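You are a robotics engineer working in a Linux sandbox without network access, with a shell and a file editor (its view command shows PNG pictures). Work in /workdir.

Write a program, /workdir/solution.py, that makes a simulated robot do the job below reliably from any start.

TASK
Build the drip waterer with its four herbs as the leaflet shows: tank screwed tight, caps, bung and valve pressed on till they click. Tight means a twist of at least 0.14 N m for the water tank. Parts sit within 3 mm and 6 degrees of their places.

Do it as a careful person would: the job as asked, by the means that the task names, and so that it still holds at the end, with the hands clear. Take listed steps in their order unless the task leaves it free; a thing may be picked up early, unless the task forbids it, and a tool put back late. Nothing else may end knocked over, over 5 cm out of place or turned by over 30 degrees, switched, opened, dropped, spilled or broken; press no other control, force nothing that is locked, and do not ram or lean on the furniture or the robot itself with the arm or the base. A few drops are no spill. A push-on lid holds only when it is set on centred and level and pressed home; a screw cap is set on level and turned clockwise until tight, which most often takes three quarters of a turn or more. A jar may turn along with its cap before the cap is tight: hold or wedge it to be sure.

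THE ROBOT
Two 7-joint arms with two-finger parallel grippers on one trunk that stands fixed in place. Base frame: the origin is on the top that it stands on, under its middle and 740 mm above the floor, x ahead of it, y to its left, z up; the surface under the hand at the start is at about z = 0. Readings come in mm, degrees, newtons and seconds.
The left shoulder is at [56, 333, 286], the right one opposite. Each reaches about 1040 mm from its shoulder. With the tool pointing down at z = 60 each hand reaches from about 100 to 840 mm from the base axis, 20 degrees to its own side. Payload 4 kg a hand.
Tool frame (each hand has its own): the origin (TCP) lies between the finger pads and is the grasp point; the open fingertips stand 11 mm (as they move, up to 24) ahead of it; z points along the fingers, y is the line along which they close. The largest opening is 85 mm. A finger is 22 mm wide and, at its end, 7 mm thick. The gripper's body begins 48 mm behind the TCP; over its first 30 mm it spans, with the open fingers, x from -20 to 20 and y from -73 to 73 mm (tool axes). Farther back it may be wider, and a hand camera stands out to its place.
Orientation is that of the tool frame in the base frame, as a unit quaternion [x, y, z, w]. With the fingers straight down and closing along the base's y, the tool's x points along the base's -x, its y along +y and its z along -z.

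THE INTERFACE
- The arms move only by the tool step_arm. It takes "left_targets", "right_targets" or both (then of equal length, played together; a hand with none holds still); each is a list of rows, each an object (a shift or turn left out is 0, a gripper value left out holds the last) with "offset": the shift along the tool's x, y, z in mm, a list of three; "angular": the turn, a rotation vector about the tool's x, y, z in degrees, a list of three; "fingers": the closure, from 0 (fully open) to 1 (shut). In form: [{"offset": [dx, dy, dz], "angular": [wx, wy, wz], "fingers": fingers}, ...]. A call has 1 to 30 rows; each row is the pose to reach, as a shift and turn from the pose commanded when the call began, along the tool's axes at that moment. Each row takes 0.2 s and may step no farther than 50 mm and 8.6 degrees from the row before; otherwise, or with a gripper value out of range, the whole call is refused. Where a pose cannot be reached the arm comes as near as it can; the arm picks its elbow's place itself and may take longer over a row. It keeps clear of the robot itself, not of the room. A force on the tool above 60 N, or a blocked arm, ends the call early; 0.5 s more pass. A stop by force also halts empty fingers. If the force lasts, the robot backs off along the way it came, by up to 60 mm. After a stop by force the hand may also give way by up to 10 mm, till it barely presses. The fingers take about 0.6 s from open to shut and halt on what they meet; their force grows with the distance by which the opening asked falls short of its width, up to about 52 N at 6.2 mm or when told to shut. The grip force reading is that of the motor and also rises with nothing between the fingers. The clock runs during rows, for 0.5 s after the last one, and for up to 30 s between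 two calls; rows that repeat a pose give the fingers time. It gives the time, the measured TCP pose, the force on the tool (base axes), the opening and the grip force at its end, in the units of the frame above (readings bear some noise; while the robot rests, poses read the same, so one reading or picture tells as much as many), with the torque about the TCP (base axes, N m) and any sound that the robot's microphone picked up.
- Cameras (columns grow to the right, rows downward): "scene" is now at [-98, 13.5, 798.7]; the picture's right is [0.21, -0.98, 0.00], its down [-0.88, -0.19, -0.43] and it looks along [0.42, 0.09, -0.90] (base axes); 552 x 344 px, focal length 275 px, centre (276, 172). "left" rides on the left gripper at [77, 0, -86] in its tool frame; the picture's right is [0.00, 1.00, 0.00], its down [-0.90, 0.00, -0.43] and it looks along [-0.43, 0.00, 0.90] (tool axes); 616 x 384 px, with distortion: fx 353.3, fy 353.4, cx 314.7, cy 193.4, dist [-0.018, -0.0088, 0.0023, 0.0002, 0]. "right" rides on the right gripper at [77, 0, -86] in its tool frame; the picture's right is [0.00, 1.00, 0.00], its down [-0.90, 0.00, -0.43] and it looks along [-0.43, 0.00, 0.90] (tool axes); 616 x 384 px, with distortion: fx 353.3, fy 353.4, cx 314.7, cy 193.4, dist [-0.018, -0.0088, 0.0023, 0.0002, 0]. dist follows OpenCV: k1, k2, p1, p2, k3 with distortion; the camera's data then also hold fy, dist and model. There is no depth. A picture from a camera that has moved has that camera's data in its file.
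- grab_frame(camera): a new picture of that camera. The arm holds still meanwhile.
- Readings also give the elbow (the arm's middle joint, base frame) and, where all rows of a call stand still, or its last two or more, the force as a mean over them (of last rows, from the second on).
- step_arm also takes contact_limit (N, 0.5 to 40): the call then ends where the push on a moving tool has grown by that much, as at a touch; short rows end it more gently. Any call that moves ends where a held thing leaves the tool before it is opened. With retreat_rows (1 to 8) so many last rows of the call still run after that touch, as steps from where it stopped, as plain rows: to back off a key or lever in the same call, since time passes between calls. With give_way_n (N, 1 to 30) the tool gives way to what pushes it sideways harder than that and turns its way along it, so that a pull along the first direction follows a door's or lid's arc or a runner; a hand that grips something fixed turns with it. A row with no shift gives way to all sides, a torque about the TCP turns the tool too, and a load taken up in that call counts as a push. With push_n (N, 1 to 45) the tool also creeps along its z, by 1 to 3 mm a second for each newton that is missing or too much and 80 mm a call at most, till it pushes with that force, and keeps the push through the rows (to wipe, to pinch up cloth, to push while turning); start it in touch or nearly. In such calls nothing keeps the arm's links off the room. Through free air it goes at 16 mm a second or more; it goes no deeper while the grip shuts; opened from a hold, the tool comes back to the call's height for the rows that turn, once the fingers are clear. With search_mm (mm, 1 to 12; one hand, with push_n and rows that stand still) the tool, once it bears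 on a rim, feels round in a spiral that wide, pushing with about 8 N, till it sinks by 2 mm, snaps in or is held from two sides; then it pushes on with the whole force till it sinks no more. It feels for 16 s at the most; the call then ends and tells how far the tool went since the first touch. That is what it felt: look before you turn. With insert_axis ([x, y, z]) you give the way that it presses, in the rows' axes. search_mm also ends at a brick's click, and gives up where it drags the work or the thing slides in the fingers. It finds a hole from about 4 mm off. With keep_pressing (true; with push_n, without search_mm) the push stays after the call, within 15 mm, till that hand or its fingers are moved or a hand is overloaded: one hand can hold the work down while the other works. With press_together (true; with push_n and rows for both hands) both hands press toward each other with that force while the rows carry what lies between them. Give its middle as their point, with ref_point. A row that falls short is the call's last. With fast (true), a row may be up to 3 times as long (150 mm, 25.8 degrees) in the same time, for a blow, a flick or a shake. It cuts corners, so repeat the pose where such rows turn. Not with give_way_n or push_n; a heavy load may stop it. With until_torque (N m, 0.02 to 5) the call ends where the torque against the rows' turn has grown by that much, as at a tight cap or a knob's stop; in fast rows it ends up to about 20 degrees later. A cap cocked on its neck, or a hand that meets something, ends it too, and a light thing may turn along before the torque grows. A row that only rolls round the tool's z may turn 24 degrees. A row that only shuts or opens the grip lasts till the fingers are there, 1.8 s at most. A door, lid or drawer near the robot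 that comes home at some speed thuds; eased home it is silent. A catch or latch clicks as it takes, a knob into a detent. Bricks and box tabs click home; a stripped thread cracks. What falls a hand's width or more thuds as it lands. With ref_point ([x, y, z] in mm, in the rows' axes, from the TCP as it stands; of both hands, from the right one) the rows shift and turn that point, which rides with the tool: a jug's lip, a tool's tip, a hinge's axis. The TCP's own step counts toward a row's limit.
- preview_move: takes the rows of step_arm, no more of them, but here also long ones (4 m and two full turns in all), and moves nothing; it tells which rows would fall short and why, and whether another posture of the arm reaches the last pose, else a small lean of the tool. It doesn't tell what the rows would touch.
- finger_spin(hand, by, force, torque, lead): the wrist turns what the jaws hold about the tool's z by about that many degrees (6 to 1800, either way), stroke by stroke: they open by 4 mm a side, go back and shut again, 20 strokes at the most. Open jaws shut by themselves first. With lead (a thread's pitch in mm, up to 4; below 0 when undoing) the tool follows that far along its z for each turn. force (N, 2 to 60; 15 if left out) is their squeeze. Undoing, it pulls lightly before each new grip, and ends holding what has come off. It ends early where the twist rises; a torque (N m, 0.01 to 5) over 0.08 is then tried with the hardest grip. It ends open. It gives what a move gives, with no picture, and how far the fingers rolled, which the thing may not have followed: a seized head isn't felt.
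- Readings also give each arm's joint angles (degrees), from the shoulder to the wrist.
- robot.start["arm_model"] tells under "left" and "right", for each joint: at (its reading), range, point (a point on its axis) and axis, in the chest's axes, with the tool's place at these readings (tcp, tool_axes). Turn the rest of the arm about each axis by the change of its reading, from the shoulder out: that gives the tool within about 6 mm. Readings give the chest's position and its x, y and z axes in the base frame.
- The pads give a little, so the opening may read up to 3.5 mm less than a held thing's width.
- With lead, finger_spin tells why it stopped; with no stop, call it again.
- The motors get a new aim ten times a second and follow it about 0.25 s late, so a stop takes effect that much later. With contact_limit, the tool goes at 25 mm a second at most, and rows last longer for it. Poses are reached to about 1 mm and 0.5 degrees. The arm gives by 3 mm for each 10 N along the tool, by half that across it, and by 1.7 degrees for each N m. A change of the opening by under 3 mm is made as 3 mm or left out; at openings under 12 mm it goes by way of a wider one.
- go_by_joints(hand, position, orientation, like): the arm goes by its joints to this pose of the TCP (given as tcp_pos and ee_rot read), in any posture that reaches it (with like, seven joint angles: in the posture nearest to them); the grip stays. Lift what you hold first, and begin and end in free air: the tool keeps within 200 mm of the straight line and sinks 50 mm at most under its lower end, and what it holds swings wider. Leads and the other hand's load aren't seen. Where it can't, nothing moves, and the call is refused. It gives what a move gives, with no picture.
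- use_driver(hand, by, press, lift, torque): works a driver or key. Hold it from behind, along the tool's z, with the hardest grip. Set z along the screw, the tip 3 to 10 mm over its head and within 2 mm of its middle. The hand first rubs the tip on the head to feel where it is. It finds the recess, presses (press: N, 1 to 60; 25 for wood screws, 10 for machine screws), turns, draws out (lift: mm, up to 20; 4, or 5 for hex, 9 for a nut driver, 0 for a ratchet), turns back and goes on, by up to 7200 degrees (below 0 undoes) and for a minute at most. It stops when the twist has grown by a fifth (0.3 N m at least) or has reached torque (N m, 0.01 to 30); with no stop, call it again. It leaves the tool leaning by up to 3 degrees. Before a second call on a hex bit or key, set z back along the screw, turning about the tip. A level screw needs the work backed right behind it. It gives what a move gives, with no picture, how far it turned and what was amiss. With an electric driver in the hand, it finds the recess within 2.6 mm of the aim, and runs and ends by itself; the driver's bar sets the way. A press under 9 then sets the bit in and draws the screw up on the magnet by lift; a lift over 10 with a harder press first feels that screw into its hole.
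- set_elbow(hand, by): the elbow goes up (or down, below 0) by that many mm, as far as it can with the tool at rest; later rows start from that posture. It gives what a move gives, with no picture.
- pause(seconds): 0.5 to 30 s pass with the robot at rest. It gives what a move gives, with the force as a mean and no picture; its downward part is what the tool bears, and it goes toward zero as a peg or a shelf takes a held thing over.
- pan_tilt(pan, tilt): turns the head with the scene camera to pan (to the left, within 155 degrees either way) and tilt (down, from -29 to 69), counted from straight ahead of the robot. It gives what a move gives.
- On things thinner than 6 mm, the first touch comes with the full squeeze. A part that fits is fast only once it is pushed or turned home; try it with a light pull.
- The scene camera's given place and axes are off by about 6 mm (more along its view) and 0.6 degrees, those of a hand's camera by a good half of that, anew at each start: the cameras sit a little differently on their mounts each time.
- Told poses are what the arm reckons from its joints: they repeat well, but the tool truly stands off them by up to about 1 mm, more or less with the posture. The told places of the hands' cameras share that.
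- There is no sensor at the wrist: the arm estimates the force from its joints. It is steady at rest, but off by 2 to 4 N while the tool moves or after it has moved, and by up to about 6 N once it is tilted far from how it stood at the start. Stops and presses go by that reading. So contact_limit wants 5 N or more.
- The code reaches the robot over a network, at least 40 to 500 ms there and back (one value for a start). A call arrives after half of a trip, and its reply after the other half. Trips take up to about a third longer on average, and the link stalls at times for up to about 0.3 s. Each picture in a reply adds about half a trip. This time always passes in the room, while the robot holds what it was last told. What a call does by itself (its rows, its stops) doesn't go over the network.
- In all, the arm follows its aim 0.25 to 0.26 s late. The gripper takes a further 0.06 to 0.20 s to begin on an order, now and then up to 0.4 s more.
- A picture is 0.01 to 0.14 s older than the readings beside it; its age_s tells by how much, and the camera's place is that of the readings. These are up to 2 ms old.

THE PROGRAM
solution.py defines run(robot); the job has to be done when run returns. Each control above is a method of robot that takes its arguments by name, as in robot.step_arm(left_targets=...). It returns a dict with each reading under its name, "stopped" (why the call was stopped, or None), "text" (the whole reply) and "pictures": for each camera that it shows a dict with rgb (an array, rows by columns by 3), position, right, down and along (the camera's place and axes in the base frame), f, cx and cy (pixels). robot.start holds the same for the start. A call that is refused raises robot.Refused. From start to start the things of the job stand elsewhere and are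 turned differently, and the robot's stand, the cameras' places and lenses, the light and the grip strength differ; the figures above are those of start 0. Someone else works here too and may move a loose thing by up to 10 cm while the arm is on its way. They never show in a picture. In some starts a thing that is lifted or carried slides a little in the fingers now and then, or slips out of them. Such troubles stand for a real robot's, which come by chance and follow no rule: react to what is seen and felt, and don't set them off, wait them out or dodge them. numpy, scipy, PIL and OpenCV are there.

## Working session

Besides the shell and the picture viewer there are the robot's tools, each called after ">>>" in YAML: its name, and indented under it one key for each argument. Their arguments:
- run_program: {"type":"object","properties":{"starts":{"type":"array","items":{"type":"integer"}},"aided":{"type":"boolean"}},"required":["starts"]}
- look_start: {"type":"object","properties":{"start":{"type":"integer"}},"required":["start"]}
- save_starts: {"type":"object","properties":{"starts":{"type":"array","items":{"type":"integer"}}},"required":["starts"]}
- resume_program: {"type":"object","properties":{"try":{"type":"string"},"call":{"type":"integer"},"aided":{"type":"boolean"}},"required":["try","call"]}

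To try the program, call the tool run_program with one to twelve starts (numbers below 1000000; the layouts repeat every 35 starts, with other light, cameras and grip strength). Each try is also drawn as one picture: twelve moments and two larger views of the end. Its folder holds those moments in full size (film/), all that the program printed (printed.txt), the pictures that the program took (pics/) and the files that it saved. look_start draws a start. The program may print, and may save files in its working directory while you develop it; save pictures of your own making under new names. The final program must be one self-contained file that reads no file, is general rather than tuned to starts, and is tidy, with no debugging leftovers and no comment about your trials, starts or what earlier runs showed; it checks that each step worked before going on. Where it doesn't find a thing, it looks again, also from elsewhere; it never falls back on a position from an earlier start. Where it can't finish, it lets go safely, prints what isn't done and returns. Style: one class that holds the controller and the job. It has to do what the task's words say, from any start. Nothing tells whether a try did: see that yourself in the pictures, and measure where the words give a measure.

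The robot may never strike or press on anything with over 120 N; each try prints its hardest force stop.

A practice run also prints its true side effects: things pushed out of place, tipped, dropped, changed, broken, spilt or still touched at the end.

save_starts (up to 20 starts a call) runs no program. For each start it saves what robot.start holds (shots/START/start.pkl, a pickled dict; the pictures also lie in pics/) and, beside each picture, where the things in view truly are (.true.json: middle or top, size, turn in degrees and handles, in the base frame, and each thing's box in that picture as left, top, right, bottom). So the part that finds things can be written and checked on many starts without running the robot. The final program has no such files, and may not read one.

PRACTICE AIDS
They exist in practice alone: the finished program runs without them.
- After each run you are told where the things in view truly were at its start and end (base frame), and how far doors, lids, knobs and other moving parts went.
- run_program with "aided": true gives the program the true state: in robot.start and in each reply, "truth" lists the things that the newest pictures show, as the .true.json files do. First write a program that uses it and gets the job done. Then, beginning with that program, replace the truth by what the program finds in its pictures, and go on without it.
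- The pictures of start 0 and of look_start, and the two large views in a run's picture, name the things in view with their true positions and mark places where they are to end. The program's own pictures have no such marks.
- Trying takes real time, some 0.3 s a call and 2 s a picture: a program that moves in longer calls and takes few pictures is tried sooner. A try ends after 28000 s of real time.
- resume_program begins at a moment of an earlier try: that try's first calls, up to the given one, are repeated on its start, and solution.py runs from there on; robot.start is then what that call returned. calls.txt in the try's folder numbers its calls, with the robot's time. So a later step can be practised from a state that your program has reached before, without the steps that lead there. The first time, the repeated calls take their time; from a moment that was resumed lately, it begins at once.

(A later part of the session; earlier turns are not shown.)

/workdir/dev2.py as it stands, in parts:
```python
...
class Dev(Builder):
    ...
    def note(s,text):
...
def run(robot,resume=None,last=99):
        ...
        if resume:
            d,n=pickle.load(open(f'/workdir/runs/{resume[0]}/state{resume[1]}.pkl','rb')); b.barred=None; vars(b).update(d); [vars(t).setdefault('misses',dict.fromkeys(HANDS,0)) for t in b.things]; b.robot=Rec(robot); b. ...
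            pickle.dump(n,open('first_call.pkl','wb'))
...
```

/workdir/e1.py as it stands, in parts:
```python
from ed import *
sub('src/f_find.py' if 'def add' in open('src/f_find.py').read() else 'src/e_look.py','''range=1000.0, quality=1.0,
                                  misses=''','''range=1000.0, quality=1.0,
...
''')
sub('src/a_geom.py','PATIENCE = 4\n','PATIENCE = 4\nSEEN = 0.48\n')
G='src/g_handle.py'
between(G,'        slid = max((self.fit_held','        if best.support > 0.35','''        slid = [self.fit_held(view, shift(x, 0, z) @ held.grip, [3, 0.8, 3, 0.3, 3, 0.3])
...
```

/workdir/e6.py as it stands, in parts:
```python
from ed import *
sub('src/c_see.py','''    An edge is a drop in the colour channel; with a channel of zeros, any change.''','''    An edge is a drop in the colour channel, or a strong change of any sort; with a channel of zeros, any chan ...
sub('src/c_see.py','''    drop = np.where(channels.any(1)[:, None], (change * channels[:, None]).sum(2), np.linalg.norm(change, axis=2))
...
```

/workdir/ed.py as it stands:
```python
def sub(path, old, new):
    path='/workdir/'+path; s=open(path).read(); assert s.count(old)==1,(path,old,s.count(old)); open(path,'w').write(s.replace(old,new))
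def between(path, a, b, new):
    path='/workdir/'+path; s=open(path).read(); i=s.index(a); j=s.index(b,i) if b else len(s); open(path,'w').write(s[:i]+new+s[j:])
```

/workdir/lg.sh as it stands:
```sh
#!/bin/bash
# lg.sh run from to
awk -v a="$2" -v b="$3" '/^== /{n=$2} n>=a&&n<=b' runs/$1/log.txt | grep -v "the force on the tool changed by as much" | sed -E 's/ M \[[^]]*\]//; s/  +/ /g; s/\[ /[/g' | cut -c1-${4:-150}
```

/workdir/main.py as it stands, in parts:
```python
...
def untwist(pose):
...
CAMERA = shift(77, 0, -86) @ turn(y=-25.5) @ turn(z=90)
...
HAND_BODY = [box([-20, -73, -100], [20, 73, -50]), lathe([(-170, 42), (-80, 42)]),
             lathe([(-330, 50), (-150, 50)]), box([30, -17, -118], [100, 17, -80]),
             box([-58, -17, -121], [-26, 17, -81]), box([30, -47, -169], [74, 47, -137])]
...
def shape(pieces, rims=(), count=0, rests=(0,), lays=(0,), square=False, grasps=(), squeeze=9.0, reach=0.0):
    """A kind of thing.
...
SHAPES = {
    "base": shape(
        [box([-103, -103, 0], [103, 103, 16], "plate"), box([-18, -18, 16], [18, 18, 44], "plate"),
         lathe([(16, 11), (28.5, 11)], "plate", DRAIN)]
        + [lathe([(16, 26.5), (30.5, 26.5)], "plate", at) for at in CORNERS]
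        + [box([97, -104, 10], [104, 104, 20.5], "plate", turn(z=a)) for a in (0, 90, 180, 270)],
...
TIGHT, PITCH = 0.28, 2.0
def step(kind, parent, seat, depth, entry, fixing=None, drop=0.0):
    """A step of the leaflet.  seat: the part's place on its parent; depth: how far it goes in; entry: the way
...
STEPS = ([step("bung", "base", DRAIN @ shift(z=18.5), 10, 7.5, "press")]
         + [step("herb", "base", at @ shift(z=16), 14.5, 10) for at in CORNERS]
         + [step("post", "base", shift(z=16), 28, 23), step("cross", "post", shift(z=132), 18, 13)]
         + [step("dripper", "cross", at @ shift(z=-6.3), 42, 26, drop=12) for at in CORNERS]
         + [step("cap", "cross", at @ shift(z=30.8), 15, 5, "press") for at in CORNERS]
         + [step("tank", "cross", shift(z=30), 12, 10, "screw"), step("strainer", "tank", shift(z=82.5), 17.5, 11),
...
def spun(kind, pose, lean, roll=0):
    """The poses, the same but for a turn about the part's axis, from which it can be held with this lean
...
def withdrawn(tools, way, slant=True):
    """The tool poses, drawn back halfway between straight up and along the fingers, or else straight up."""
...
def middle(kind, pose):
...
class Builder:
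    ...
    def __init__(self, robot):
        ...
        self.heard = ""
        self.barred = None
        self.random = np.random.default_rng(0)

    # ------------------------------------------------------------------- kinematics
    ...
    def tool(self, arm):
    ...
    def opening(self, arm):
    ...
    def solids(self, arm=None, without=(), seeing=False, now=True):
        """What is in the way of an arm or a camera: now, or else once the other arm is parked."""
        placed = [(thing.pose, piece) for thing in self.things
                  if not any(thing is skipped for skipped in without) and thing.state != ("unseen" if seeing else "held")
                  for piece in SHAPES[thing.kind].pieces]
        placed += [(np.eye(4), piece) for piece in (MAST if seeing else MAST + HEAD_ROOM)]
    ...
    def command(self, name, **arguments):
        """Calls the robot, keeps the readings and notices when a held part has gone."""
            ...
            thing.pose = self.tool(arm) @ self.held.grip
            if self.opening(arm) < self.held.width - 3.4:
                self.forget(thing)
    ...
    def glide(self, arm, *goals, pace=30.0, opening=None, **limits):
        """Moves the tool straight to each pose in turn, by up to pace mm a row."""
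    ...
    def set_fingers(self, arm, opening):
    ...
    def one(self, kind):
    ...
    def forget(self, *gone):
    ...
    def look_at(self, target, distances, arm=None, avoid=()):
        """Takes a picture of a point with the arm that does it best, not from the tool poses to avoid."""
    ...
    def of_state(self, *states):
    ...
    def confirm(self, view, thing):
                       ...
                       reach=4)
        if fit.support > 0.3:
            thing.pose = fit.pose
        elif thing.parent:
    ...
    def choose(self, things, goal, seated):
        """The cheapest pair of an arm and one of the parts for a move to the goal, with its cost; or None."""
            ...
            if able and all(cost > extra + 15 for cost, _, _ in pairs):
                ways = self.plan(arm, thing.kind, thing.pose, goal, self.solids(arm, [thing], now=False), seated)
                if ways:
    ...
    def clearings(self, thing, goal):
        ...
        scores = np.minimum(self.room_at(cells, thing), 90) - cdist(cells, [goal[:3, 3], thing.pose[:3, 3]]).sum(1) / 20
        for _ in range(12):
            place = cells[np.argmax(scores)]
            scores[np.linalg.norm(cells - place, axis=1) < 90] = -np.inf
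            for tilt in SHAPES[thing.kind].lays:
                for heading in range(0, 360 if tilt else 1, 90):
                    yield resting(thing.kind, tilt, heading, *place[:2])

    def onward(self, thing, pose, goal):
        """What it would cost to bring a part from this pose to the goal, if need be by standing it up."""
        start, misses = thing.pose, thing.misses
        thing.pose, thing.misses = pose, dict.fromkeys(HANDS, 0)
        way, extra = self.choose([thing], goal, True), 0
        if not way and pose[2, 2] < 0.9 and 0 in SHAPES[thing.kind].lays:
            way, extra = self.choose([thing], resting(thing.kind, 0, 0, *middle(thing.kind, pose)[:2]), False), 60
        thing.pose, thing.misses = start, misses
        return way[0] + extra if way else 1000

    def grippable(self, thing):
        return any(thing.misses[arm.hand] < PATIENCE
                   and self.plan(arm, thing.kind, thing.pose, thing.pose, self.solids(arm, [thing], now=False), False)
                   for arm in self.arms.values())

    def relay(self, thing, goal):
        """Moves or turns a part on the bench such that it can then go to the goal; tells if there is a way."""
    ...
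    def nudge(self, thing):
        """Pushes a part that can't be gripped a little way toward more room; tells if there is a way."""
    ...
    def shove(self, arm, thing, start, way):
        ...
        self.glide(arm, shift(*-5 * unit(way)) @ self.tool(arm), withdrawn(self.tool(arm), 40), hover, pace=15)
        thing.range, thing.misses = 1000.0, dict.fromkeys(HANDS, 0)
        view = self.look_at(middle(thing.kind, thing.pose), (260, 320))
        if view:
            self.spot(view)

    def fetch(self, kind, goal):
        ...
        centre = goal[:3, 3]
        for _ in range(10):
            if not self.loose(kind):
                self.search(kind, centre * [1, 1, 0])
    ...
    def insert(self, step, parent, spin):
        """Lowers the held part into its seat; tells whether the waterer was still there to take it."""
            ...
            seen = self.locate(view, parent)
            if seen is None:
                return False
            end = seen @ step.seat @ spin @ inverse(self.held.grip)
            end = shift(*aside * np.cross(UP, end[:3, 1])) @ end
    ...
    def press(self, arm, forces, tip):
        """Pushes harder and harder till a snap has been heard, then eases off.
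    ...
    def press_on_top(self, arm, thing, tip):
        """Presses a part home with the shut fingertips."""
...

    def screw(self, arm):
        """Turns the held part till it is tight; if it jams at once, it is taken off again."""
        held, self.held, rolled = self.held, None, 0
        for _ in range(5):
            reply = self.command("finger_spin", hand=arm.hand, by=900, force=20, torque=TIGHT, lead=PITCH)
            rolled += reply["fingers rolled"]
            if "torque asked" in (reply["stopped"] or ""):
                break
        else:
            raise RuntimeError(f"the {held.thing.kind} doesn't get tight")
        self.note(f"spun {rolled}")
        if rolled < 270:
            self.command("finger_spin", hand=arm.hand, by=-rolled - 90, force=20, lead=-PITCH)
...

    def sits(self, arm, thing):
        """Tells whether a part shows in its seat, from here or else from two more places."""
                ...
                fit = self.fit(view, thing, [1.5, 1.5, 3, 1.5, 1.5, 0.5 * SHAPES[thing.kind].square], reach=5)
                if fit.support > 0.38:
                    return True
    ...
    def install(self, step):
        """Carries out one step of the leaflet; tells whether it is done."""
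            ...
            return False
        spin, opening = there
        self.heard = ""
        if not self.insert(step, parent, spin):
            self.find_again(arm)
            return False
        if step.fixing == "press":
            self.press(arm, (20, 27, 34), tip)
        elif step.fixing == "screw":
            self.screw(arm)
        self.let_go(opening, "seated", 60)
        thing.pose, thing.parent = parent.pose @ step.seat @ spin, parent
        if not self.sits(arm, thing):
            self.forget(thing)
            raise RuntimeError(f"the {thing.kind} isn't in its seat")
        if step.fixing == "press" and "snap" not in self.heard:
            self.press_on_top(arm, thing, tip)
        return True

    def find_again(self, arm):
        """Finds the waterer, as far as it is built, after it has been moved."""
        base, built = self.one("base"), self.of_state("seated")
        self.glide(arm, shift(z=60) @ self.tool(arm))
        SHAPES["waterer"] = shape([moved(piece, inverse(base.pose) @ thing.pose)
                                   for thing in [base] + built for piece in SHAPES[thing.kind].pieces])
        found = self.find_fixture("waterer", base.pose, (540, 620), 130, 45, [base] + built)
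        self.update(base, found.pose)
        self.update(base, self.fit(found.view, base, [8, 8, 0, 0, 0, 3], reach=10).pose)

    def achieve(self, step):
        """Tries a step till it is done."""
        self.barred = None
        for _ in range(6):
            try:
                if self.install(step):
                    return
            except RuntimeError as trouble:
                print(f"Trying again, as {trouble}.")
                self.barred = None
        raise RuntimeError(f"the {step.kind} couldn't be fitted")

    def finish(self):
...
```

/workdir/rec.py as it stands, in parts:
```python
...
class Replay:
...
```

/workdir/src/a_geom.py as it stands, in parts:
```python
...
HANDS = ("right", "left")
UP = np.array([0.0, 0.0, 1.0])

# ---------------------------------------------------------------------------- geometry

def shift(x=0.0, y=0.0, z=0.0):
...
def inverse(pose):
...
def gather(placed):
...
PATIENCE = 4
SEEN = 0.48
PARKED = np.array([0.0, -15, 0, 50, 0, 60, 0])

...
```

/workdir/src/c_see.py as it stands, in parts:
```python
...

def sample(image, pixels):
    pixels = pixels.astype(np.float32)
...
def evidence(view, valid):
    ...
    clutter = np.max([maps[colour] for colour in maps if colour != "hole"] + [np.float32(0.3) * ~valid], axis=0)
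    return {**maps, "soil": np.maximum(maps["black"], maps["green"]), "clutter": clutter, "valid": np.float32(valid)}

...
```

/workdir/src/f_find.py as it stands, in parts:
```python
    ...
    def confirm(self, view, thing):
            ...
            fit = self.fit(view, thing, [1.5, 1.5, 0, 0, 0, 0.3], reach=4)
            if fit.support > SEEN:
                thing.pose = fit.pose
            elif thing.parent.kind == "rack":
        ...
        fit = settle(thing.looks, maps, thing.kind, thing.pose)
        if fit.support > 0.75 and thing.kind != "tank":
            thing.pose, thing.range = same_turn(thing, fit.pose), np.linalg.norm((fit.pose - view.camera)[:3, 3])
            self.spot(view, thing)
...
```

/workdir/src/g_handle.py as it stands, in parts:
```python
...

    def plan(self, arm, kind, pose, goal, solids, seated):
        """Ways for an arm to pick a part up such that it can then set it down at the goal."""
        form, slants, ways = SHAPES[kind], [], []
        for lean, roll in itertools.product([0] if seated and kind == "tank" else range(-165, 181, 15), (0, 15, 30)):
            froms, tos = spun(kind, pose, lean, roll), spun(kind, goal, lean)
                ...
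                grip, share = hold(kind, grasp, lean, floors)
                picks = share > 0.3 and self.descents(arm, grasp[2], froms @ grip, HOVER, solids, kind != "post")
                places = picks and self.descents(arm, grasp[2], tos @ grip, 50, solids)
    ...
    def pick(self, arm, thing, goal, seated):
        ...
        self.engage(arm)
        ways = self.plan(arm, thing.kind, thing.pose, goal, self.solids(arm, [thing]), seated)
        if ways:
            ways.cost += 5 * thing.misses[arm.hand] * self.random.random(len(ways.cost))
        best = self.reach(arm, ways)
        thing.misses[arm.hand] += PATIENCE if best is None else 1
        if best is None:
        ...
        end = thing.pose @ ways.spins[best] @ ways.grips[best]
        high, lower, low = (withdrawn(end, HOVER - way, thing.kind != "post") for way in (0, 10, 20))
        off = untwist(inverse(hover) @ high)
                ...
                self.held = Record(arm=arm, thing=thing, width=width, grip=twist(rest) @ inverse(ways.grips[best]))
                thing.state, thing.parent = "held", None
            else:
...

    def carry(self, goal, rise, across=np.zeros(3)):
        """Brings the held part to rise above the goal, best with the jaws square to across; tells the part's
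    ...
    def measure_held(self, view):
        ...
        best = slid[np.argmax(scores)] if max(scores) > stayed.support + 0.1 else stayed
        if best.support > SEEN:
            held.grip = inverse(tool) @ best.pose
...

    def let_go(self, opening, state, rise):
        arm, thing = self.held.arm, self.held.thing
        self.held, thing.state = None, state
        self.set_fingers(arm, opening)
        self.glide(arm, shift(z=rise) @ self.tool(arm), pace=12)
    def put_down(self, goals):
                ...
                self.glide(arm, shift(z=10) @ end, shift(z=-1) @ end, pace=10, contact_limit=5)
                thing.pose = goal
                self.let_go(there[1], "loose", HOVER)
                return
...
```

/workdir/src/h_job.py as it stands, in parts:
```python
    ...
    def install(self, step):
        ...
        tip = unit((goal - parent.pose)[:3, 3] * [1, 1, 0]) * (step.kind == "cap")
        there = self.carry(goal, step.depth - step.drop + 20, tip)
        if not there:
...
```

```bash
cd /workdir && cat > e2.py <<'EOF'
from ed import *
sub('src/a_geom.py','SEEN = 0.48\n','SEEN = 0.55\n')
F='src/f_find.py'
sub(F,'''        if fit.support > 0.75 and thing.kind != "tank":
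''','''        if fit.support > 0.75 and thing.kind != "tank":  # a tank's long sides fit anywhere along them
''')
sub(F,'''            if fit.support > SEEN:
                thing.pose = same_turn''','''            if fit.support > 0.4:
                thing.pose = same_turn''')
G='src/g_handle.py'
sub(G,'if best.support > SEEN','if best.support > 0.48')
sub(G,'''    def plan(self, arm, kind, pose, goal, solids, seated):
        """Ways for an arm to pick a part up such that it can then set it down at the goal."""
        form, slants, ways = SHAPES[kind], [], []
''','''    def plan(self, arm, thing, goal, seated, now=False):
        """Ways for an arm to pick a part up such that it can then set it down at the goal."""
        kind, pose, solids = thing.kind, thing.pose, self.solids(arm, [thing], now=now)
        form, slants, ways = SHAPES[kind], [], []
''')
sub(G,'HOVER, solids, kind != "post")','HOVER, solids, not thing.parent)')
sub(G,'self.plan(arm, thing.kind, thing.pose, goal, self.solids(arm, [thing]), seated)','self.plan(arm, thing, goal, seated, now=True)')
sub(G,'HOVER - way, thing.kind != "post")','HOVER - way, not thing.parent)')
sub(G,'thing.state, thing.parent = "held", None','thing.state, thing.parent, thing.looks = "held", None, []')
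sub(G,'''    def let_go(self, opening, state, rise):
        arm, thing = self.held.arm, self.held.thing
        self.held, thing.state = None, state
''','''    def let_go(self, arm, opening, rise):
        self.held = None
''')
sub(G,'''                thing.pose = goal
                self.let_go(there[1], "loose", HOVER)''','''                thing.pose, thing.state, thing.range = goal, "loose", 1000.0
                self.let_go(arm, there[1], HOVER)''')
H='src/h_job.py'
sub(H,'self.plan(arm, thing.kind, thing.pose, goal, self.solids(arm, [thing], now=False), seated)','self.plan(arm, thing, goal, seated)')
sub(H,'''        return any(thing.misses[arm.hand] < PATIENCE
                   and self.plan(arm, thing.kind, thing.pose, thing.pose, self.solids(arm, [thing], now=False), False)
                   for arm in self.arms.values())''','''        return any(thing.misses[arm.hand] < PATIENCE and self.plan(arm, thing, thing.pose, False)
                   for arm in self.arms.values())''')
sub(H,'''        thing.range, thing.misses = 1000.0, dict.fromkeys(HANDS, 0)
        view = self.look_at(middle(thing.kind, thing.pose), (260, 320))
        if view:
            self.spot(view)
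''','''        thing.range, thing.misses, thing.looks = 1000.0, dict.fromkeys(HANDS, 0), []
        self.inspect(thing)
''')
between(H,'        for _ in range(10):\n            if not self.loose(kind)','    # ------','''        for _ in range(12):
            if not self.loose(kind):
                self.search(kind, centre * [1, 1, 0])
            things = [thing for thing in self.loose(kind) if thing.parent] or self.loose(kind)
            best = self.choose(things, goal, True)
            thing = best[2] if best else things[self.random.integers(len(things))]
            centre = thing.pose[:3, 3]
            if best:
                if self.pick(best[1], thing, goal, True):
                    return
            elif len(thing.looks) < 3 and thing.range > 340 and not thing.parent:
                self.inspect(thing)
                thing.range = min(thing.range, 340)
            elif not self.relay(thing, goal) and (thing.parent or not self.nudge(thing)):
                thing.misses = dict.fromkeys(HANDS, 0)
                raise RuntimeError(f"the {kind} is out of reach")
        raise RuntimeError(f"no {kind} could be picked up")

''')
sub(H,'elif len(thing.looks) < 3 and thing.range > 340 and not thing.parent:','elif thing.range > 340 and not thing.parent:')
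sub(H,'''            if fit.support > 0.3:
                self.update''','''            if fit.support > SEEN:
                self.update''')
sub(H,'''            if seen is None:
                return False
            end = seen''','''            if seen is None and not self.refound:
                return False
            seen = parent.pose if seen is None else seen
            end = seen''')
sub(H,'if fit.support > 0.38:','if fit.support > SEEN:')
between(H,'    def screw(self, arm):','    def sits(self','''    def screw(self, arm):
        """Turns the held part; tells whether it has got tight.  If it jams at once, it is undone again."""
        self.held, rolled, tight = None, 0, False
        while not tight and rolled < 3600:
            reply = self.command("finger_spin", hand=arm.hand, by=900, force=20, torque=TIGHT, lead=PITCH)
            rolled, tight = rolled + max(reply["fingers rolled"], 30), "torque asked" in (reply["stopped"] or "")
        self.note(f"spun {rolled}")
        if tight and rolled < 270:
            self.command("finger_spin", hand=arm.hand, by=-rolled - 90, force=20, lead=-PITCH)
        return tight and rolled >= 270

''')
between(H,'        spin, opening = there\n','    def achieve','''        spin, opening = there
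        self.heard, fast = "", not step.fixing
        try:
            if not self.insert(step, parent, spin):
                self.find_again(arm)
                return False
            if step.fixing == "press":
                self.press(arm, (20, 27, 34), tip)
            elif step.fixing == "screw":
                fast = self.screw(arm)
        except RuntimeError:
            if self.held:
                raise
            self.things.append(thing)  # it has left the fingers over its seat, and may have got there
        thing.pose, thing.parent, thing.state = parent.pose @ step.seat @ spin, parent, "seated"
        self.let_go(arm, opening, 60)
        if not self.sits(arm, thing):
            self.forget(thing)
            raise RuntimeError(f"the {thing.kind} isn't in its seat")
        if step.fixing == "press":
            if "snap" not in self.heard:
                self.press_on_top(arm, thing, tip)
            fast = "snap" in self.heard
        if not fast:
            thing.state, thing.misses = "loose", dict.fromkeys(HANDS, 0)
            raise RuntimeError(f"the {thing.kind} isn't fast in its seat")
        return True

    def find_again(self, arm):
        """Finds the waterer, as far as it is built, after it may have been moved."""
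        base, built = self.one("base"), self.of_state("seated")
        self.glide(arm, shift(z=60) @ self.tool(arm))
        SHAPES["waterer"] = shape([moved(piece, inverse(base.pose) @ thing.pose)
                                   for thing in [base] + built for piece in SHAPES[thing.kind].pieces])
        self.update(base, self.find_fixture("waterer", base.pose, (540, 620), 130, 45, [base] + built).pose)
        tools = []
        for spread, reach in (([8, 8, 0, 0, 0, 3], 10), ([2, 2, 0, 0, 0, 0.7], 4)):
            view = self.look_at(base.pose[:3, 3] + 25 * UP, (320, 400, 480), avoid=tools)
            if view:
                tools.append(self.tool(view.arm))
                fit = self.fit(view, base, spread, reach=reach)
                if fit.support > SEEN:
                    self.update(base, fit.pose)
                    self.refound = True

''')
sub(H,'''        self.barred = None
        for _ in range(6):''','''        self.barred, self.refound = None, False
        for _ in range(7):''')
sub(H,'''                print(f"Trying again, as {trouble}.")
                self.barred = None''','''                print(f"Trying again, as {trouble}.")
                self.barred, self.refound = None, False''')
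D='src/d_arm.py'
sub(D,'        self.barred = None\n','        self.barred = None\n        self.refound = False\n')
sub(D,'''            if self.opening(arm) < self.held.width - 3.4:''','''            if self.opening(arm) < self.held.width - 3.6 or "left the tool" in (reply.get("stopped") or ""):''')
sub('dev2.py',"b.barred=None;","b.barred=None; b.refound=False;")
sub('dev2.py',"[vars(t).setdefault('misses',dict.fromkeys(HANDS,0)) for t in b.things]","[vars(t).setdefault('looks',[]) for t in b.things]")
EOF
python3 e2.py && python3 build.py && python3 -c "import main" && awk 'length>120' main.py; grep -n "plan(" off.py mock.py hard.py t42.py | head; grep -h "picked True" runs/031_*/log.txt | awk '{print $4}' | sort -n | uniq -c | tr '\n' ';'
```

```text
                  if not any(thing is skipped for skipped in without) and thing.state != ("unseen" if seeing else "held")
            if all(thing is not sure and distance / found.quality < 1.2 * thing.range / thing.quality for thing in there):
        slides = [untwist(pads @ fit.pose @ inverse(pads @ tool @ held.grip)) * [1, 1, 1, 0.7, 0.7, 0.7] for fit in slid]
      1 14.3;      3 14.4;      1 14.5;      4 14.8;      1 17.5;      2 18.0;      3 20.0;      1 21.2;      2 22.0;      1 23.5;      1 23.9;      1 24.0;      1 24.4;      1 24.5;      6 24.8;      1 38.0;      1 39.2;      1 39.3;      1 49.1;      4 49.2;      2 49.5;      3 49.6;      3 49.7;      1 58.5;      2 58.8;      3 58.9;
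```

```bash
cd /workdir && cat > e3.py <<'EOF'
from ed import *
D='src/d_arm.py'
sub(D,'self.held.width - 3.6','self.held.width - 3.4')
sub(D,'''                self.forget(thing)
                self.held = None
''','''                self.forget(thing)
                self.held, self.fumbled = None, arm
''')
sub(D,'        self.barred = None\n','        self.fumbled = None\n        self.barred = None\n')
sub(D,'''        placed = [(thing.pose, piece) for thing in self.things
                  if not any(thing is skipped for skipped in without) and thing.state != ("unseen" if seeing else "held")
                  for piece in SHAPES[thing.kind].pieces]''','''        placed = [(thing.pose, piece) for thing in self.things if thing.state != ("unseen" if seeing else "held")
                  and not any(thing is skipped for skipped in without) for piece in SHAPES[thing.kind].pieces]''')
sub('src/f_find.py','''            if all(thing is not sure and distance / found.quality < 1.2 * thing.range / thing.quality for thing in there):''','''            if all(distance / found.quality < 1.2 * old.range / old.quality and old is not sure for old in there):''')
sub('src/g_handle.py','''        slides = [untwist(pads @ fit.pose @ inverse(pads @ tool @ held.grip)) * [1, 1, 1, 0.7, 0.7, 0.7] for fit in slid]
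        scores = [fit.support - 0.01 * np.linalg.norm(slide) for fit, slide in zip(slid, slides)]''','''        slides = np.array([untwist(pads @ fit.pose @ inverse(pads @ tool @ held.grip)) for fit in slid])
        scores = [fit.support for fit in slid] - 0.01 * np.linalg.norm(slides * np.repeat([1, 0.7], 3), axis=1)''')
H='src/h_job.py'
sub(H,'''            self.things.append(thing)  # it has left the fingers over its seat, and may have got there
''','''            self.things.append(thing)  # it has left the fingers over its seat, and may have got there
            self.fumbled = None
''')
sub(H,'''    def achieve(self, step):''','''    def find_dropped(self):
        """Takes the hand away from where a part slipped out of it, and looks at the bench there."""
        arm, self.fumbled = self.fumbled, None
        tool = self.tool(arm)
        self.glide(arm, withdrawn(tool, 60), contact_limit=10)
        self.set_fingers(arm, 85)
        view = self.look_at(tool[:3, 3] * [1, 1, 0], (380, 460))
        if view:
            self.spot(view)

    def achieve(self, step):''')
sub(H,'''            try:
                if self.install(step):''','''            try:
                if self.fumbled:
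                    self.find_dropped()
                if self.install(step):''')
sub('dev2.py',"b.barred=None;","b.barred=b.fumbled=None;")
EOF
python3 e3.py && python3 build.py && python3 -c "import main" && awk 'length>120' main.py; cat mock.py | head -60; printf "import sys; sys.path.insert(0,'/workdir')\nfrom dev2 import run\n" > solution.py; df -h /workdir | tail -1; du -sh runs
```

```text
"""kinematic stand-in for offline planner tests"""
from main import *
import lib0, json, time
def post_of(s):
    T=json.load(open(f'/workdir/shots/{s%35}/pics/000_scene.true.json'))['things']
    return np.array([t for t in T if 'post' in t['name']][0]['centre'])*[1,1,0]
class Mock:
    class Refused(Exception): pass
    def __init__(s,start): s.start=lib0.load(start); s.t=0; s.n=0; s.pics=0
    def bind(s,b): s.b=b
    def out(s,arm,q):
        T=s.b.forward(arm,q[None])[0][0]; h=arm.hand; s.n+=1
        return {h+'_joint angles':list(q),h+'_tcp_pos':list(T[:3,3]),h+'_ee_rot':list(Rotation.from_matrix(T[:3,:3]).as_quat()),'stopped':None,'text':''}
    def pan_tilt(s,**k): return {}
    def go_by_joints(s,hand,like,**k):
        arm=s.b.arms[hand]; s.t+=0.5+np.abs(np.array(like)-s.b.joints(arm)).max()/20; return s.out(arm,np.array(like))
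    def step_arm(s,**k):
        h='left' if 'left_targets' in k else 'right'; arm=s.b.arms[h]; q=s.b.joints(arm)[None]; T=s.b.tool(arm); r={}
        for row in k[h+'_targets']:
            q,ok=s.b.follow(arm,q,(T@twist(np.r_[row.get('offset',[0,0,0]),row.get('angular',[0,0,0])].astype(float)))[None]); s.t+=0.2
            if 'fingers' in row: r[h+'_opening']=max(85*(1-row['fingers']),getattr(s,'width',0))
        s.t+=0.5; return {**s.out(arm,q[0]),**r}
    def grab_frame(s,camera):
        p=dict(s.start['pictures'][camera]); s.pics+=1
        if camera!='scene':
            C=s.b.tool(s.b.arms[camera])@CAMERA; p.update(position=C[:3,3],right=C[:3,0],down=C[:3,1],along=C[:3,2])
        return {'pictures':{camera:p}}
/dev/vda        252G  6.0G   76G   8% /
2.9G	runs
```

>>> run_program:
  starts: [1,5,8,12,14,19]
  aided: true

```text
start 1: the program ran to its end; ended at 772 s after 378 calls; force stops 0; side effects: drip nozzle1 is still touched; picture: runs/033_start1/film.png
truly, at the start (base frame, mm): waterer base middle [347.0, 73.0, 22.0], turned -80.0 degrees; square post middle [462.0, -205.0, 79.0], turned -90.0 degrees; pipe cross middle [254.0, 324.0, 21.0], turned -30.0 degrees; potted herb middle [158.0, -99.0, 42.0], turned 147.0 degrees; dripper middle [245.0, -336.0, 6.0], turned 115.0 degrees; potted herb middle [30.0, -231.0, 42.0], turned -59.0 degrees; dripper middle [96.0, 130.0, 6.0], turned 121.0 degrees; potted herb middle [286.0, -123.0, 42.0], turned 123.0 degrees; dripper middle [515.0, -143.0, 6.0], turned -149.0 degrees; potted herb middle [429.0, -328.0, 42.0], turned 174.0 degrees; dripper middle [344.0, -150.0, 6.0], turned 16.0 degrees; tank strainer middle [429.0, 313.0, 16.0], turned -12.0 degrees; tank lid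 middle [269.0, 492.0, 15.0], turned 75.0 degrees; dripper cap middle [266.0, -213.0, 10.0], turned 80.0 degrees; dripper cap middle [288.0, -263.0, 10.0], turned 103.0 degrees; dripper cap middle [337.0, -307.0, 10.0], turned -162.0 degrees
truly, at the end (base frame, mm): waterer base middle [347.0, 73.0, 22.0], turned -80.0 degrees; square post middle [347.0, 73.0, 91.0], turned -80.0 degrees; pipe cross middle [347.0, 73.0, 169.0], turned -79.0 degrees; potted herb middle [416.0, 25.0, 58.0], turned 67.0 degrees; dripper middle [301.0, 5.0, 168.0], turned -141.0 degrees; potted herb middle [280.0, 122.0, 58.0], turned 146.0 degrees; dripper middle [244.0, 38.0, 388.0], turned -142.0 degrees; potted herb middle [300.0, 6.0, 58.0], turned 163.0 degrees; dripper middle [515.0, -143.0, 6.0], turned -149.0 degrees; potted herb middle [394.0, 141.0, 58.0], turned -101.0 degrees; dripper middle [344.0, -150.0, 6.0], turned 16.0 degrees; tank strainer middle [429.0, 313.0, 16.0], turned -12.0 degrees; dripper cap middle [266.0, -213.0, 10.0], turned 80.0 degrees; dripper cap middle [288.0, -263.0, 10.0], turned 103.0 degrees; dripper cap middle [337.0, -307.0, 10.0], turned -162.0 degrees; dripper cap middle [201.0, -191.0, 10.0], turned 142.0 degrees
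FAILED 8 KeyError('any') t 771.2 cpu 86

start 5: the program ran to its end; ended at 773 s after 349 calls; force stops 0; side effects: drip nozzle3 is still touched; picture: runs/033_start5/film.png
truly, at the start (base frame, mm): waterer base middle [309.0, -150.0, 22.0], turned -90.0 degrees; square post middle [462.0, -455.0, 79.0], turned -90.0 degrees; pipe cross middle [256.0, 59.0, 21.0], turned -87.0 degrees; potted herb middle [87.0, -171.0, 42.0], turned 117.0 degrees; dripper middle [219.0, -302.0, 6.0], turned 162.0 degrees; potted herb middle [250.0, -408.0, 42.0], turned -4.0 degrees; dripper middle [497.0, -527.0, 6.0], turned 129.0 degrees; potted herb middle [322.0, -310.0, 42.0], turned 118.0 degrees; dripper middle [223.0, -569.0, 6.0], turned 9.0 degrees; potted herb middle [331.0, -464.0, 42.0], turned -76.0 degrees; dripper middle [331.0, -553.0, 6.0], turned 5.0 degrees; tank strainer middle [391.0, 57.0, 16.0], turned -51.0 degrees; tank lid middle [333.0, 218.0, 15.0], turned 81.0 degrees; dripper cap middle [384.0, -553.0, 10.0], turned 1.0 degrees; dripper cap middle [459.0, -220.0, 10.0], turned 60.0 degrees; dripper cap middle [589.0, -394.0, 10.0], turned -65.0 degrees
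truly, at the end (base frame, mm): waterer base middle [309.0, -150.0, 22.0], turned -90.0 degrees; square post middle [309.0, -150.0, 91.0], turned 0.0 degrees; pipe cross middle [309.0, -150.0, 169.0], turned -90.0 degrees; potted herb middle [251.0, -92.0, 58.0], turned 103.0 degrees; dripper middle [219.0, -302.0, 6.0], turned 162.0 degrees; potted herb middle [251.0, -207.0, 58.0], turned 41.0 degrees; potted herb middle [367.0, -208.0, 58.0], turned 162.0 degrees; dripper middle [251.0, -209.0, 168.0], turned 179.0 degrees; potted herb middle [367.0, -92.0, 58.0], turned -31.0 degrees; dripper middle [377.0, -327.0, 360.0], turned 170.0 degrees; tank strainer middle [391.0, 57.0, 16.0], turned -51.0 degrees; dripper cap middle [459.0, -220.0, 10.0], turned 60.0 degrees; dripper cap middle [589.0, -394.0, 10.0], turned -65.0 degrees; dripper cap middle [289.0, -544.0, 10.0], turned 8.0 degrees; drain bung middle [231.0, -150.0, 31.0], turned -40.0 degrees; waterer leaflet middle [599.0, -131.0, 133.0], turned -90.0 degrees
FAILED 8 KeyError('any') t 772.0 cpu 78

start 8: the program ran to its end; ended at 1244 s after 605 calls; force stops 0; side effects: none; picture: runs/033_start8/film.png
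truly, at the start (base frame, mm): waterer base middle [296.0, -480.0, 22.0], turned -85.0 degrees; square post middle [462.0, -755.0, 79.0], turned -90.0 degrees; pipe cross middle [146.0, -159.0, 21.0], turned 82.0 degrees; potted herb middle [47.0, -640.0, 42.0], turned 102.0 degrees; dripper middle [613.0, -745.0, 6.0], turned 158.0 degrees; potted herb middle [78.0, -831.0, 42.0], turned -12.0 degrees; dripper middle [92.0, -498.0, 6.0], turned -169.0 degrees; potted herb middle [265.0, -778.0, 42.0], turned 107.0 degrees; dripper middle [542.0, -776.0, 6.0], turned 150.0 degrees; potted herb middle [297.0, -910.0, 42.0], turned -83.0 degrees; dripper middle [367.0, -760.0, 6.0], turned 151.0 degrees; tank strainer middle [351.0, -194.0, 16.0], turned 143.0 degrees; tank lid middle [229.0, -295.0, 15.0], turned -178.0 degrees; dripper cap middle [124.0, -602.0, 10.0], turned 165.0 degrees; dripper cap middle [145.0, -770.0, 10.0], turned -101.0 degrees; dripper cap middle [328.0, -654.0, 10.0], turned -66.0 degrees
truly, at the end (base frame, mm): water tank middle [296.0, -479.0, 228.0], turned 95.0 degrees
ok 18  t 1243.7 cpu 143

start 12: the program ran to its end; ended at 290 s after 161 calls; force stops 0; side effects: none; picture: runs/033_start12/film.png
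truly, at the start (base frame, mm): waterer base middle [294.0, 54.0, 22.0], turned -89.0 degrees; square post middle [462.0, -255.0, 79.0], turned -90.0 degrees; pipe cross middle [252.0, 317.0, 21.0], turned -28.0 degrees; potted herb middle [22.0, -205.0, 42.0], turned -167.0 degrees; dripper middle [263.0, -170.0, 6.0], turned -22.0 degrees; potted herb middle [207.0, -101.0, 42.0], turned -4.0 degrees; dripper middle [496.0, -222.0, 6.0], turned 161.0 degrees; potted herb middle [362.0, -101.0, 42.0], turned 166.0 degrees; dripper middle [352.0, -304.0, 6.0], turned -178.0 degrees; potted herb middle [59.0, -97.0, 42.0], turned -8.0 degrees; dripper middle [359.0, -231.0, 6.0], turned 15.0 degrees; tank strainer middle [396.0, 326.0, 16.0], turned -84.0 degrees; tank lid middle [415.0, 219.0, 15.0], turned -98.0 degrees; dripper cap middle [350.0, -410.0, 10.0], turned -7.0 degrees; dripper cap middle [210.0, -280.0, 10.0], turned 56.0 degrees; dripper cap middle [269.0, -246.0, 10.0], turned 90.0 degrees
truly, at the end (base frame, mm): potted herb middle [22.0, -205.0, 42.0], turned -167.0 degrees; dripper middle [263.0, -170.0, 6.0], turned -22.0 degrees; potted herb middle [207.0, -101.0, 42.0], turned -4.0 degrees; potted herb middle [59.0, -97.0, 42.0], turned -8.0 degrees; dripper cap middle [350.0, -410.0, 10.0], turned -7.0 degrees; dripper cap middle [210.0, -280.0, 10.0], turned 56.0 degrees; dripper cap middle [269.0, -246.0, 10.0], turned 90.0 degrees; dripper cap middle [207.0, -172.0, 10.0], turned -68.0 degrees
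FAILED 0  t 289.8 cpu 52

start 14: the program ran to its end; ended at 1600 s after 735 calls; force stops 0; side effects: none; picture: runs/033_start14/film.png
truly, at the start (base frame, mm): waterer base middle [309.0, 50.0, 22.0], turned -90.0 degrees; square post middle [462.0, -255.0, 79.0], turned -90.0 degrees; pipe cross middle [237.0, 268.0, 21.0], turned 12.0 degrees; potted herb middle [229.0, -108.0, 42.0], turned 93.0 degrees; dripper middle [110.0, 0.0, 6.0], turned -5.0 degrees; potted herb middle [367.0, -376.0, 42.0], turned 127.0 degrees; dripper middle [593.0, -197.0, 6.0], turned -70.0 degrees; potted herb middle [623.0, -287.0, 42.0], turned -164.0 degrees; dripper middle [168.0, -312.0, 6.0], turned -165.0 degrees; potted herb middle [202.0, -218.0, 42.0], turned -162.0 degrees; dripper middle [556.0, -247.0, 6.0], turned -101.0 degrees; tank strainer middle [430.0, 318.0, 16.0], turned 4.0 degrees; tank lid middle [422.0, 221.0, 15.0], turned -104.0 degrees; dripper cap middle [167.0, -61.0, 10.0], turned -41.0 degrees; dripper cap middle [90.0, -144.0, 10.0], turned 0.0 degrees; dripper cap middle [270.0, -184.0, 10.0], turned -14.0 degrees
truly, at the end (base frame, mm): waterer base middle [309.0, 50.0, 22.0], turned -90.0 degrees; potted herb middle [252.0, -9.0, 58.0], turned -148.0 degrees; air valve middle [308.0, 49.0, 318.0], turned -101.0 degrees
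ok 18  t 1599.8 cpu 189

start 19: the program ran to its end; ended at 640 s after 382 calls; force stops 0; side effects: drip nozzle1 is still touched; picture: runs/033_start19/film.png
truly, at the start (base frame, mm): waterer base middle [223.0, 142.0, 22.0], turned -90.0 degrees; square post middle [462.0, -155.0, 79.0], turned -90.0 degrees; pipe cross middle [305.0, 371.0, 21.0], turned -98.0 degrees; potted herb middle [410.0, -300.0, 42.0], turned 92.0 degrees; dripper middle [462.0, 205.0, 6.0], turned 179.0 degrees; potted herb middle [314.0, -113.0, 42.0], turned -120.0 degrees; dripper middle [130.0, -133.0, 6.0], turned 22.0 degrees; potted herb middle [279.0, -26.0, 42.0], turned -61.0 degrees; dripper middle [144.0, -73.0, 6.0], turned 104.0 degrees; potted herb middle [565.0, -118.0, 42.0], turned 101.0 degrees; dripper middle [580.0, -216.0, 6.0], turned -171.0 degrees; tank strainer middle [540.0, 443.0, 16.0], turned -53.0 degrees; tank lid middle [439.0, 294.0, 15.0], turned -112.0 degrees; dripper cap middle [82.0, -157.0, 10.0], turned 105.0 degrees; dripper cap middle [344.0, -319.0, 10.0], turned -70.0 degrees; dripper cap middle [446.0, 135.0, 10.0], turned -3.0 degrees
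truly, at the end (base frame, mm): waterer base middle [223.0, 142.0, 22.0], turned -90.0 degrees; square post middle [223.0, 142.0, 91.0], turned -179.0 degrees; pipe cross middle [223.0, 142.0, 169.0], turned -87.0 degrees; potted herb middle [165.0, 200.0, 58.0], turned -28.0 degrees; dripper middle [278.0, 203.0, 168.0], turned -36.0 degrees; potted herb middle [281.0, 200.0, 58.0], turned -164.0 degrees; dripper middle [361.0, 202.0, 379.0], turned 9.0 degrees; potted herb middle [281.0, 84.0, 58.0], turned -61.0 degrees; dripper middle [162.0, 197.0, 168.0], turned 167.0 degrees; potted herb middle [165.0, 85.0, 58.0], turned 86.0 degrees; dripper middle [283.0, 87.0, 168.0], turned -28.0 degrees; tank strainer middle [540.0, 443.0, 16.0], turned -53.0 degrees; tank lid middle [439.0, 294.0, 15.0], turned -112.0 degrees; dripper cap middle [446.0, 135.0, 10.0], turned -3.0 degrees; waterer leaflet middle [605.0, 161.0, 133.0], turned -90.0 degrees
FAILED 10 KeyError('any') t 640.0 cpu 70
```

```bash
cd /workdir && ./lg.sh 033_start1 8 8 | head -30; ./lg.sh 033_start5 8 8 | grep -i "locate\|held"; ./lg.sh 033_start19 10 10 | grep -i "locate\|held"; echo; ./lg.sh 033_start12 0 0 | head -70
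```

```text
== 8 dripper call 359 t 728.5 cpu 82
 pick right dripper [96.3 128.5 6.2] seated
 picked True o 14.4 tilt 26
 [374] fit_held dripper sup 0.97 n 63 ch [-0.3 0. 0.4 -0.2 0.3 -0.3] at [280.8 121.9 229.7] err [-0.2 -0.1 -0.3] (-141.0, 1)
 [374] held dripper slide [-0.3 0. 0.4 -0.2 0.3 -0.3] err [-0.2 -0.1 -0.3] 1
 [374] locate cross sup 0.33 n 6 ch [-2.2 1.8 0.2 0.2 0.8 -0. ] at [345.5 75.3 169.2] err [-1.5 2.3 0.2] (-79.0, 0)
 [374] locate base sup 0.00 n 0 ch [0. 0. 0. 0. 0. 0.] at [347.3 73.1 22. ] err [0.3 0.1 0. ] (-80.0, 0)
Traceback (most recent call last):
 File "/workdir/dev2.py", line 58, in run
 ok=b.work(STEPS[first:last])
 File "/workdir/main.py", line 1733, in work
 self.achieve(steps[0])
 ~~~~~~~~~~~~^^^^^^^^^^
 File "/workdir/main.py", line 1712, in achieve
 if self.install(step):
 ~~~~~~~~~~~~^^^^^^
 File "/workdir/dev2.py", line 48, in install
 s.reached=n; return Builder.install(s,step)
 ~~~~~~~~~~~~~~~^^^^^^^^
 File "/workdir/main.py", line 1653, in install
 self.find_again(arm)
 ~~~~~~~~~~~~~~~^^^^^
 File "/workdir/main.py", line 1684, in find_again
 self.update(base, self.find_fixture("waterer", base.pose, (540, 620), 130, 45, [base] + built).pose)
 ~~~~~~~~~~~~~~~~~^^^^^^^^^^^^^^^^^^^^^^^^^^^^^^^^^^^^^^^^^^^^^^^^^^^^^^^^^^^
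 File "/workdir/main.py", line 1124, in find_fixture
 found = match(view, maps, kind, [pose @ turn(z=by) for by in turns], room, size=160)
 File "/workdir/main.py", line 566, in match
 crops = {colour: cv2.warpAffine(maps[colour], warp, (size + 2 * margin,) * 2) for colour in colours}
 ~~~~^^^^^^^^

 [19] find_rack rack sup 0.81 n 32 ch [0.1 0.7 0. 0. 0. 0.5] at [435. -205.7 15.5] err None None
 [26] measure_base base sup 1.00 n 647 ch [3. -1.4 0. 0. 0. 1.2] at [295.6 54.6 22. ] err [1.6 0.6 -0. ] (-89.0, 0)
things [('dripper', 0.54)] 23 bench [278.5 -277.4]
== 0 bung call 148 t 249.4 cpu 34
Trying again, as the bung is out of reach.
== 0 bung call 155 t 263.5 cpu 40
Trying again, as the bung is out of reach.
== 0 bung call 155 t 263.5 cpu 42
Trying again, as the bung is out of reach.
== 0 bung call 155 t 263.5 cpu 44
Trying again, as the bung is out of reach.
== 0 bung call 155 t 263.5 cpu 46
Trying again, as the bung is out of reach.
== 0 bung call 155 t 263.5 cpu 48
Trying again, as the bung is out of reach.
== 0 bung call 155 t 263.5 cpu 50
Trying again, as the bung is out of reach.
Stopped, as the bung couldn't be fitted. Not fitted: bung, herb, herb, herb, herb, post, cross, dripper, dripper, dripper, dripper, cap, cap, cap, cap
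```

```bash
cd /workdir && cat pf.py; cat vt.py; ls runs/033_start12/pics | tail -4; python3 pf.py 033_start1:374 033_start5:345 033_start19:378
```

```text
"""pf.py run[:n,n] ... : draws the logged fits (by picture number or kind) into tmp/a.png"""
from vt import *
import sys
ims=[]
for a in sys.argv[1:]:
    run,sel=a.split(':'); sel=sel.split(',')
    for r in fits('runs/'+run):
        if (str(r.n) in sel or r.kind in sel or f'{r.n}{r.kind}' in sel or f'{r.who}.{r.kind}' in sel) and not (r.who=='fit_held' and r.spread[0]>1):
            ims.append(label(draw(r.view,[(r.kind,r.fit.pose)],r.solids,size=(300,230),pad=22),f'{run[4:]} {r.n} {r.who[:4]} {r.fit.support:.2f}'))
mont(ims[:20],'tmp/a.png',min(5,len(ims)))
from main import *
import main, pickle, lib0
from mont import mont
np.set_printoptions(precision=2,suppress=True,linewidth=200)
def mkview(p,mount=np.eye(4),gain=None):
    cam=np.eye(4); cam[:3,:3]=Rotation.from_matrix(np.c_[p['right'],p['down'],p['along']]).as_matrix(); cam[:3,3]=p['position']
    rgb=cv2.GaussianBlur(p['rgb'].astype(np.float32),(0,0),0.6)
    return Record(camera=cam@mount,told=cam,rgb=rgb,logs=np.log(rgb+8),focal=np.array([p['f'],p.get('fy',p['f'])]),centre=np.array([p['cx'],p['cy']]),distortion=np.array(p.get('dist',np.zeros(5)),float))
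def handsolids(v,w): 
    tool=v.told@inverse(CAMERA); return gather([(tool,f) for f in fingers(w)])
def draw(v,items,solids,crop=True,size=(600,440),pad=14):
    U=[];N=[]
    for kind,pose in items:
        P,n,c=outline(v,kind,pose,solids)
        if len(P): U.append(project(v,apply(pose,P))); N.append(n)
    if not U: U=[np.array([[0,0],[615,383.]])]; N=[np.zeros((2,2))]
    U=np.vstack(U); N=np.vstack(N); H,W=v.rgb.shape[:2]
    lo=np.clip(U.min(0)-pad,0,[W-16,H-14]).astype(int); hi=np.clip(U.max(0)+pad,lo+10,[W,H]).astype(int)
    if not crop: lo=np.array([0,0]); hi=np.array([W,H])
    sc=min(size[0]/(hi-lo)[0],size[1]/(hi-lo)[1])
    im=cv2.resize(np.ascontiguousarray(v.rgb[lo[1]:hi[1],lo[0]:hi[0],::-1]),None,fx=sc,fy=sc,interpolation=cv2.INTER_CUBIC); im=(255*(im.clip(0,255)/255.)**0.65).astype('uint8')
    for u,n in zip(U,N):
        a=(u-lo+0.5)*sc-0.5; cv2.line(im,tuple(a.round().astype(int).tolist()),tuple((a+n*(3 if crop else 0)).round().astype(int).tolist()),(255,255,0),1)
    return im
import rec
def fits(d):
    st,L=rec.read(d); out=[]
    with open(d+'/fits.pkl','rb') as f:
        while True:
            try: r=pickle.load(f)
            except EOFError: return out
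            r.view=mkview(L[r.n-1][2]['pictures'][r.hand]); r.view.camera=r.camera; r.run=d; out.append(r)
def label(im,t): cv2.putText(im,t,(3,14),0,0.45,(0,255,255),1); return im
178_right.json
178_right.png
186_right.json
186_right.png
```

View /workdir/tmp/a.png

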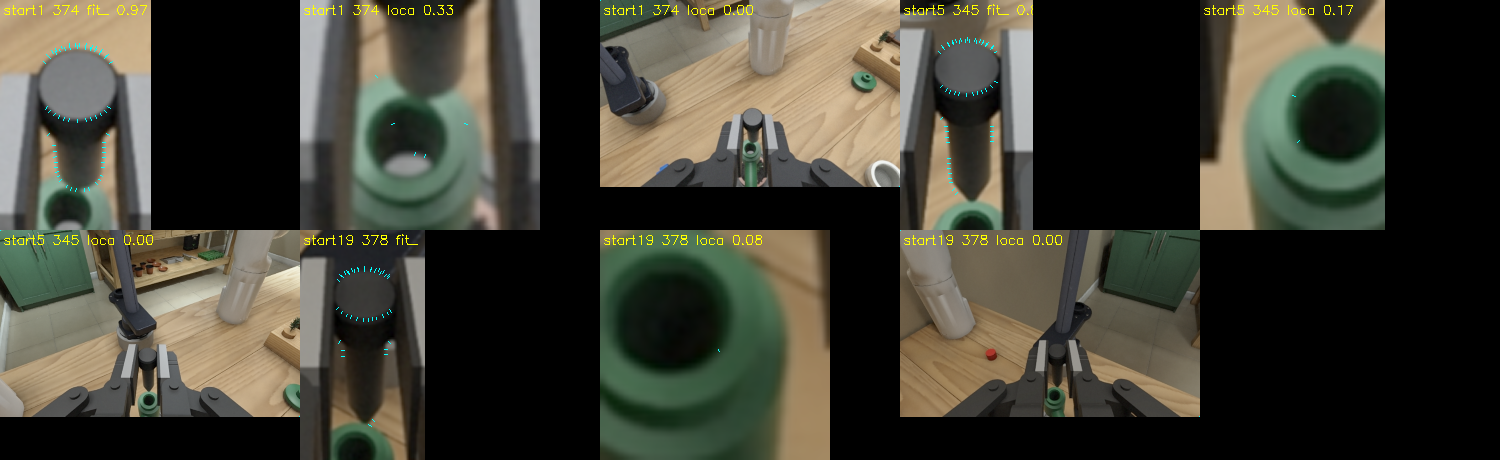

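```bash
cd /workdir && cat > e4.py <<'EOF'
from ed import *
sub('src/c_see.py','''    return {**maps, "soil": np.maximum(maps["black"], maps["green"]), "clutter": clutter, "valid": np.float32(valid)}''','''    return {**maps, "soil": np.maximum(maps["black"], maps["green"]), "any": np.zeros_like(clutter),
            "clutter": clutter, "valid": np.float32(valid)}''')
sub('src/c_see.py','''def sample(image, pixels):''','''def in_sight(tools, points, opening):
    """The share of the points that a hand's camera would show past the fingers, for each tool pose."""
    local = apply(inverse(tools), points)
    rays = apply(inverse(CAMERA), local)
    shown = np.all(np.abs(rays[..., :2]) < rays[..., 2:] * [0.85, 0.52], axis=2)
    hand = gather([(np.eye(4), piece) for piece in fingers(opening) + HAND_BODY[:1]])
    return (shown & ~hidden(CAMERA[:3, 3], local.reshape(-1, 3), hand).reshape(shown.shape)).mean(1)


def sample(image, pixels):''')
G='src/g_handle.py'
between(G,'    def carry(self','        best = self.reach(arm, ways)\n        return None','''    def carry(self, goal, rise, onto=None, across=np.zeros(3)):
        """Brings the held part to rise above the goal; tells the part's turn there and how far to open.

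        It is best if the thing that it goes onto is in sight, and if the jaws are square to across.
        """
        arm, thing, grip = self.held.arm, self.held.thing, self.held.grip
        poses = spun(thing.kind, goal, np.degrees(np.arctan2(grip[2, 0], -grip[2, 2])))
        ways = self.descents(arm, self.held.width, poses @ inverse(grip), rise, self.solids(arm))
        if ways and onto:
            points = apply(onto.pose, SHAPES[onto.kind].points[::5])
            shown = in_sight(shift(z=rise) @ poses @ inverse(grip), points, self.held.width)
            ways.cost += (20 * np.abs(poses[:, :3, 1] @ across) + 20 * np.exp(-shown / 0.1))[ways.index]
''')
sub('src/h_job.py','step.depth - step.drop + 20, tip)','step.depth - step.drop + 20, parent, tip)')
EOF
python3 e4.py && python3 build.py && cat > rp.py <<'EOF'
"""replays a logged run from a saved state, offline"""
from vt import *
import dev2, os, sys
def load(run,n):
    d,k=pickle.load(open(f'runs/{run}/state{n}.pkl','rb')); b=dev2.Dev.__new__(dev2.Dev); vars(b).update(d); r=rec.Replay('runs/'+run)
    f=f'runs/{run}/first_call.pkl'; r.n=k-(pickle.load(open(f,'rb')) if os.path.exists(f) else 0); b.__class__=Builder; b.robot=r; return b
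def goal_of(b,n): s=STEPS[n]; return shift(z=s.drop)@b.one(s.parent).pose@s.seat
def show(b,view,out='tmp/a.png'):
    cv2.imwrite(out,draw(view,[(t.kind,t.pose) for t in b.of_state('loose')],b.solids(view.arm,b.of_state('loose'),seeing=True),crop=False,size=(1232,768)))
EOF
cat > t60.py <<'EOF'
from rp import *
b=load('033_start12',0); t=b.one('bung'); print(middle('bung',t.pose),t.pose[:3,2],t.range)
print(b.inspect(t)); print(middle('bung',t.pose),t.pose[:3,2],t.range,t.misses)
show(b,t.looks[0][0]); pickle.dump({k:v for k,v in vars(b).items() if k!='robot'},open('tmp/b12.pkl','wb'))
for o in b.things:
    if o is not t and np.linalg.norm((o.pose-t.pose)[:2,3])<110: print(o.kind,middle(o.kind,o.pose),o.pose[:3,2])
print(b.grippable(t))
EOF
OMP_NUM_THREADS=1 python3 t60.py
```

```text
[ 371.  -270.7   10.7] [-0.  -0.8  0.6] 990.5824018452365
True
[ 370.7 -270.7   10.7] [ 0.1 -0.8  0.6] 313.286009207466 {'right': 0, 'left': 0}
rack [ 435.  -205.7   15.5] [0. 0. 1.]
post [ 461.5 -252.6   79. ] [0. 0. 1.]
dripper [ 355.9 -304.5    6.2] [0.  1.  0.1]
dripper [ 359.3 -232.6    6.2] [-0.3  0.9  0.1]
cap [ 268.3 -246.2   10. ] [0. 0. 1.]
False
```

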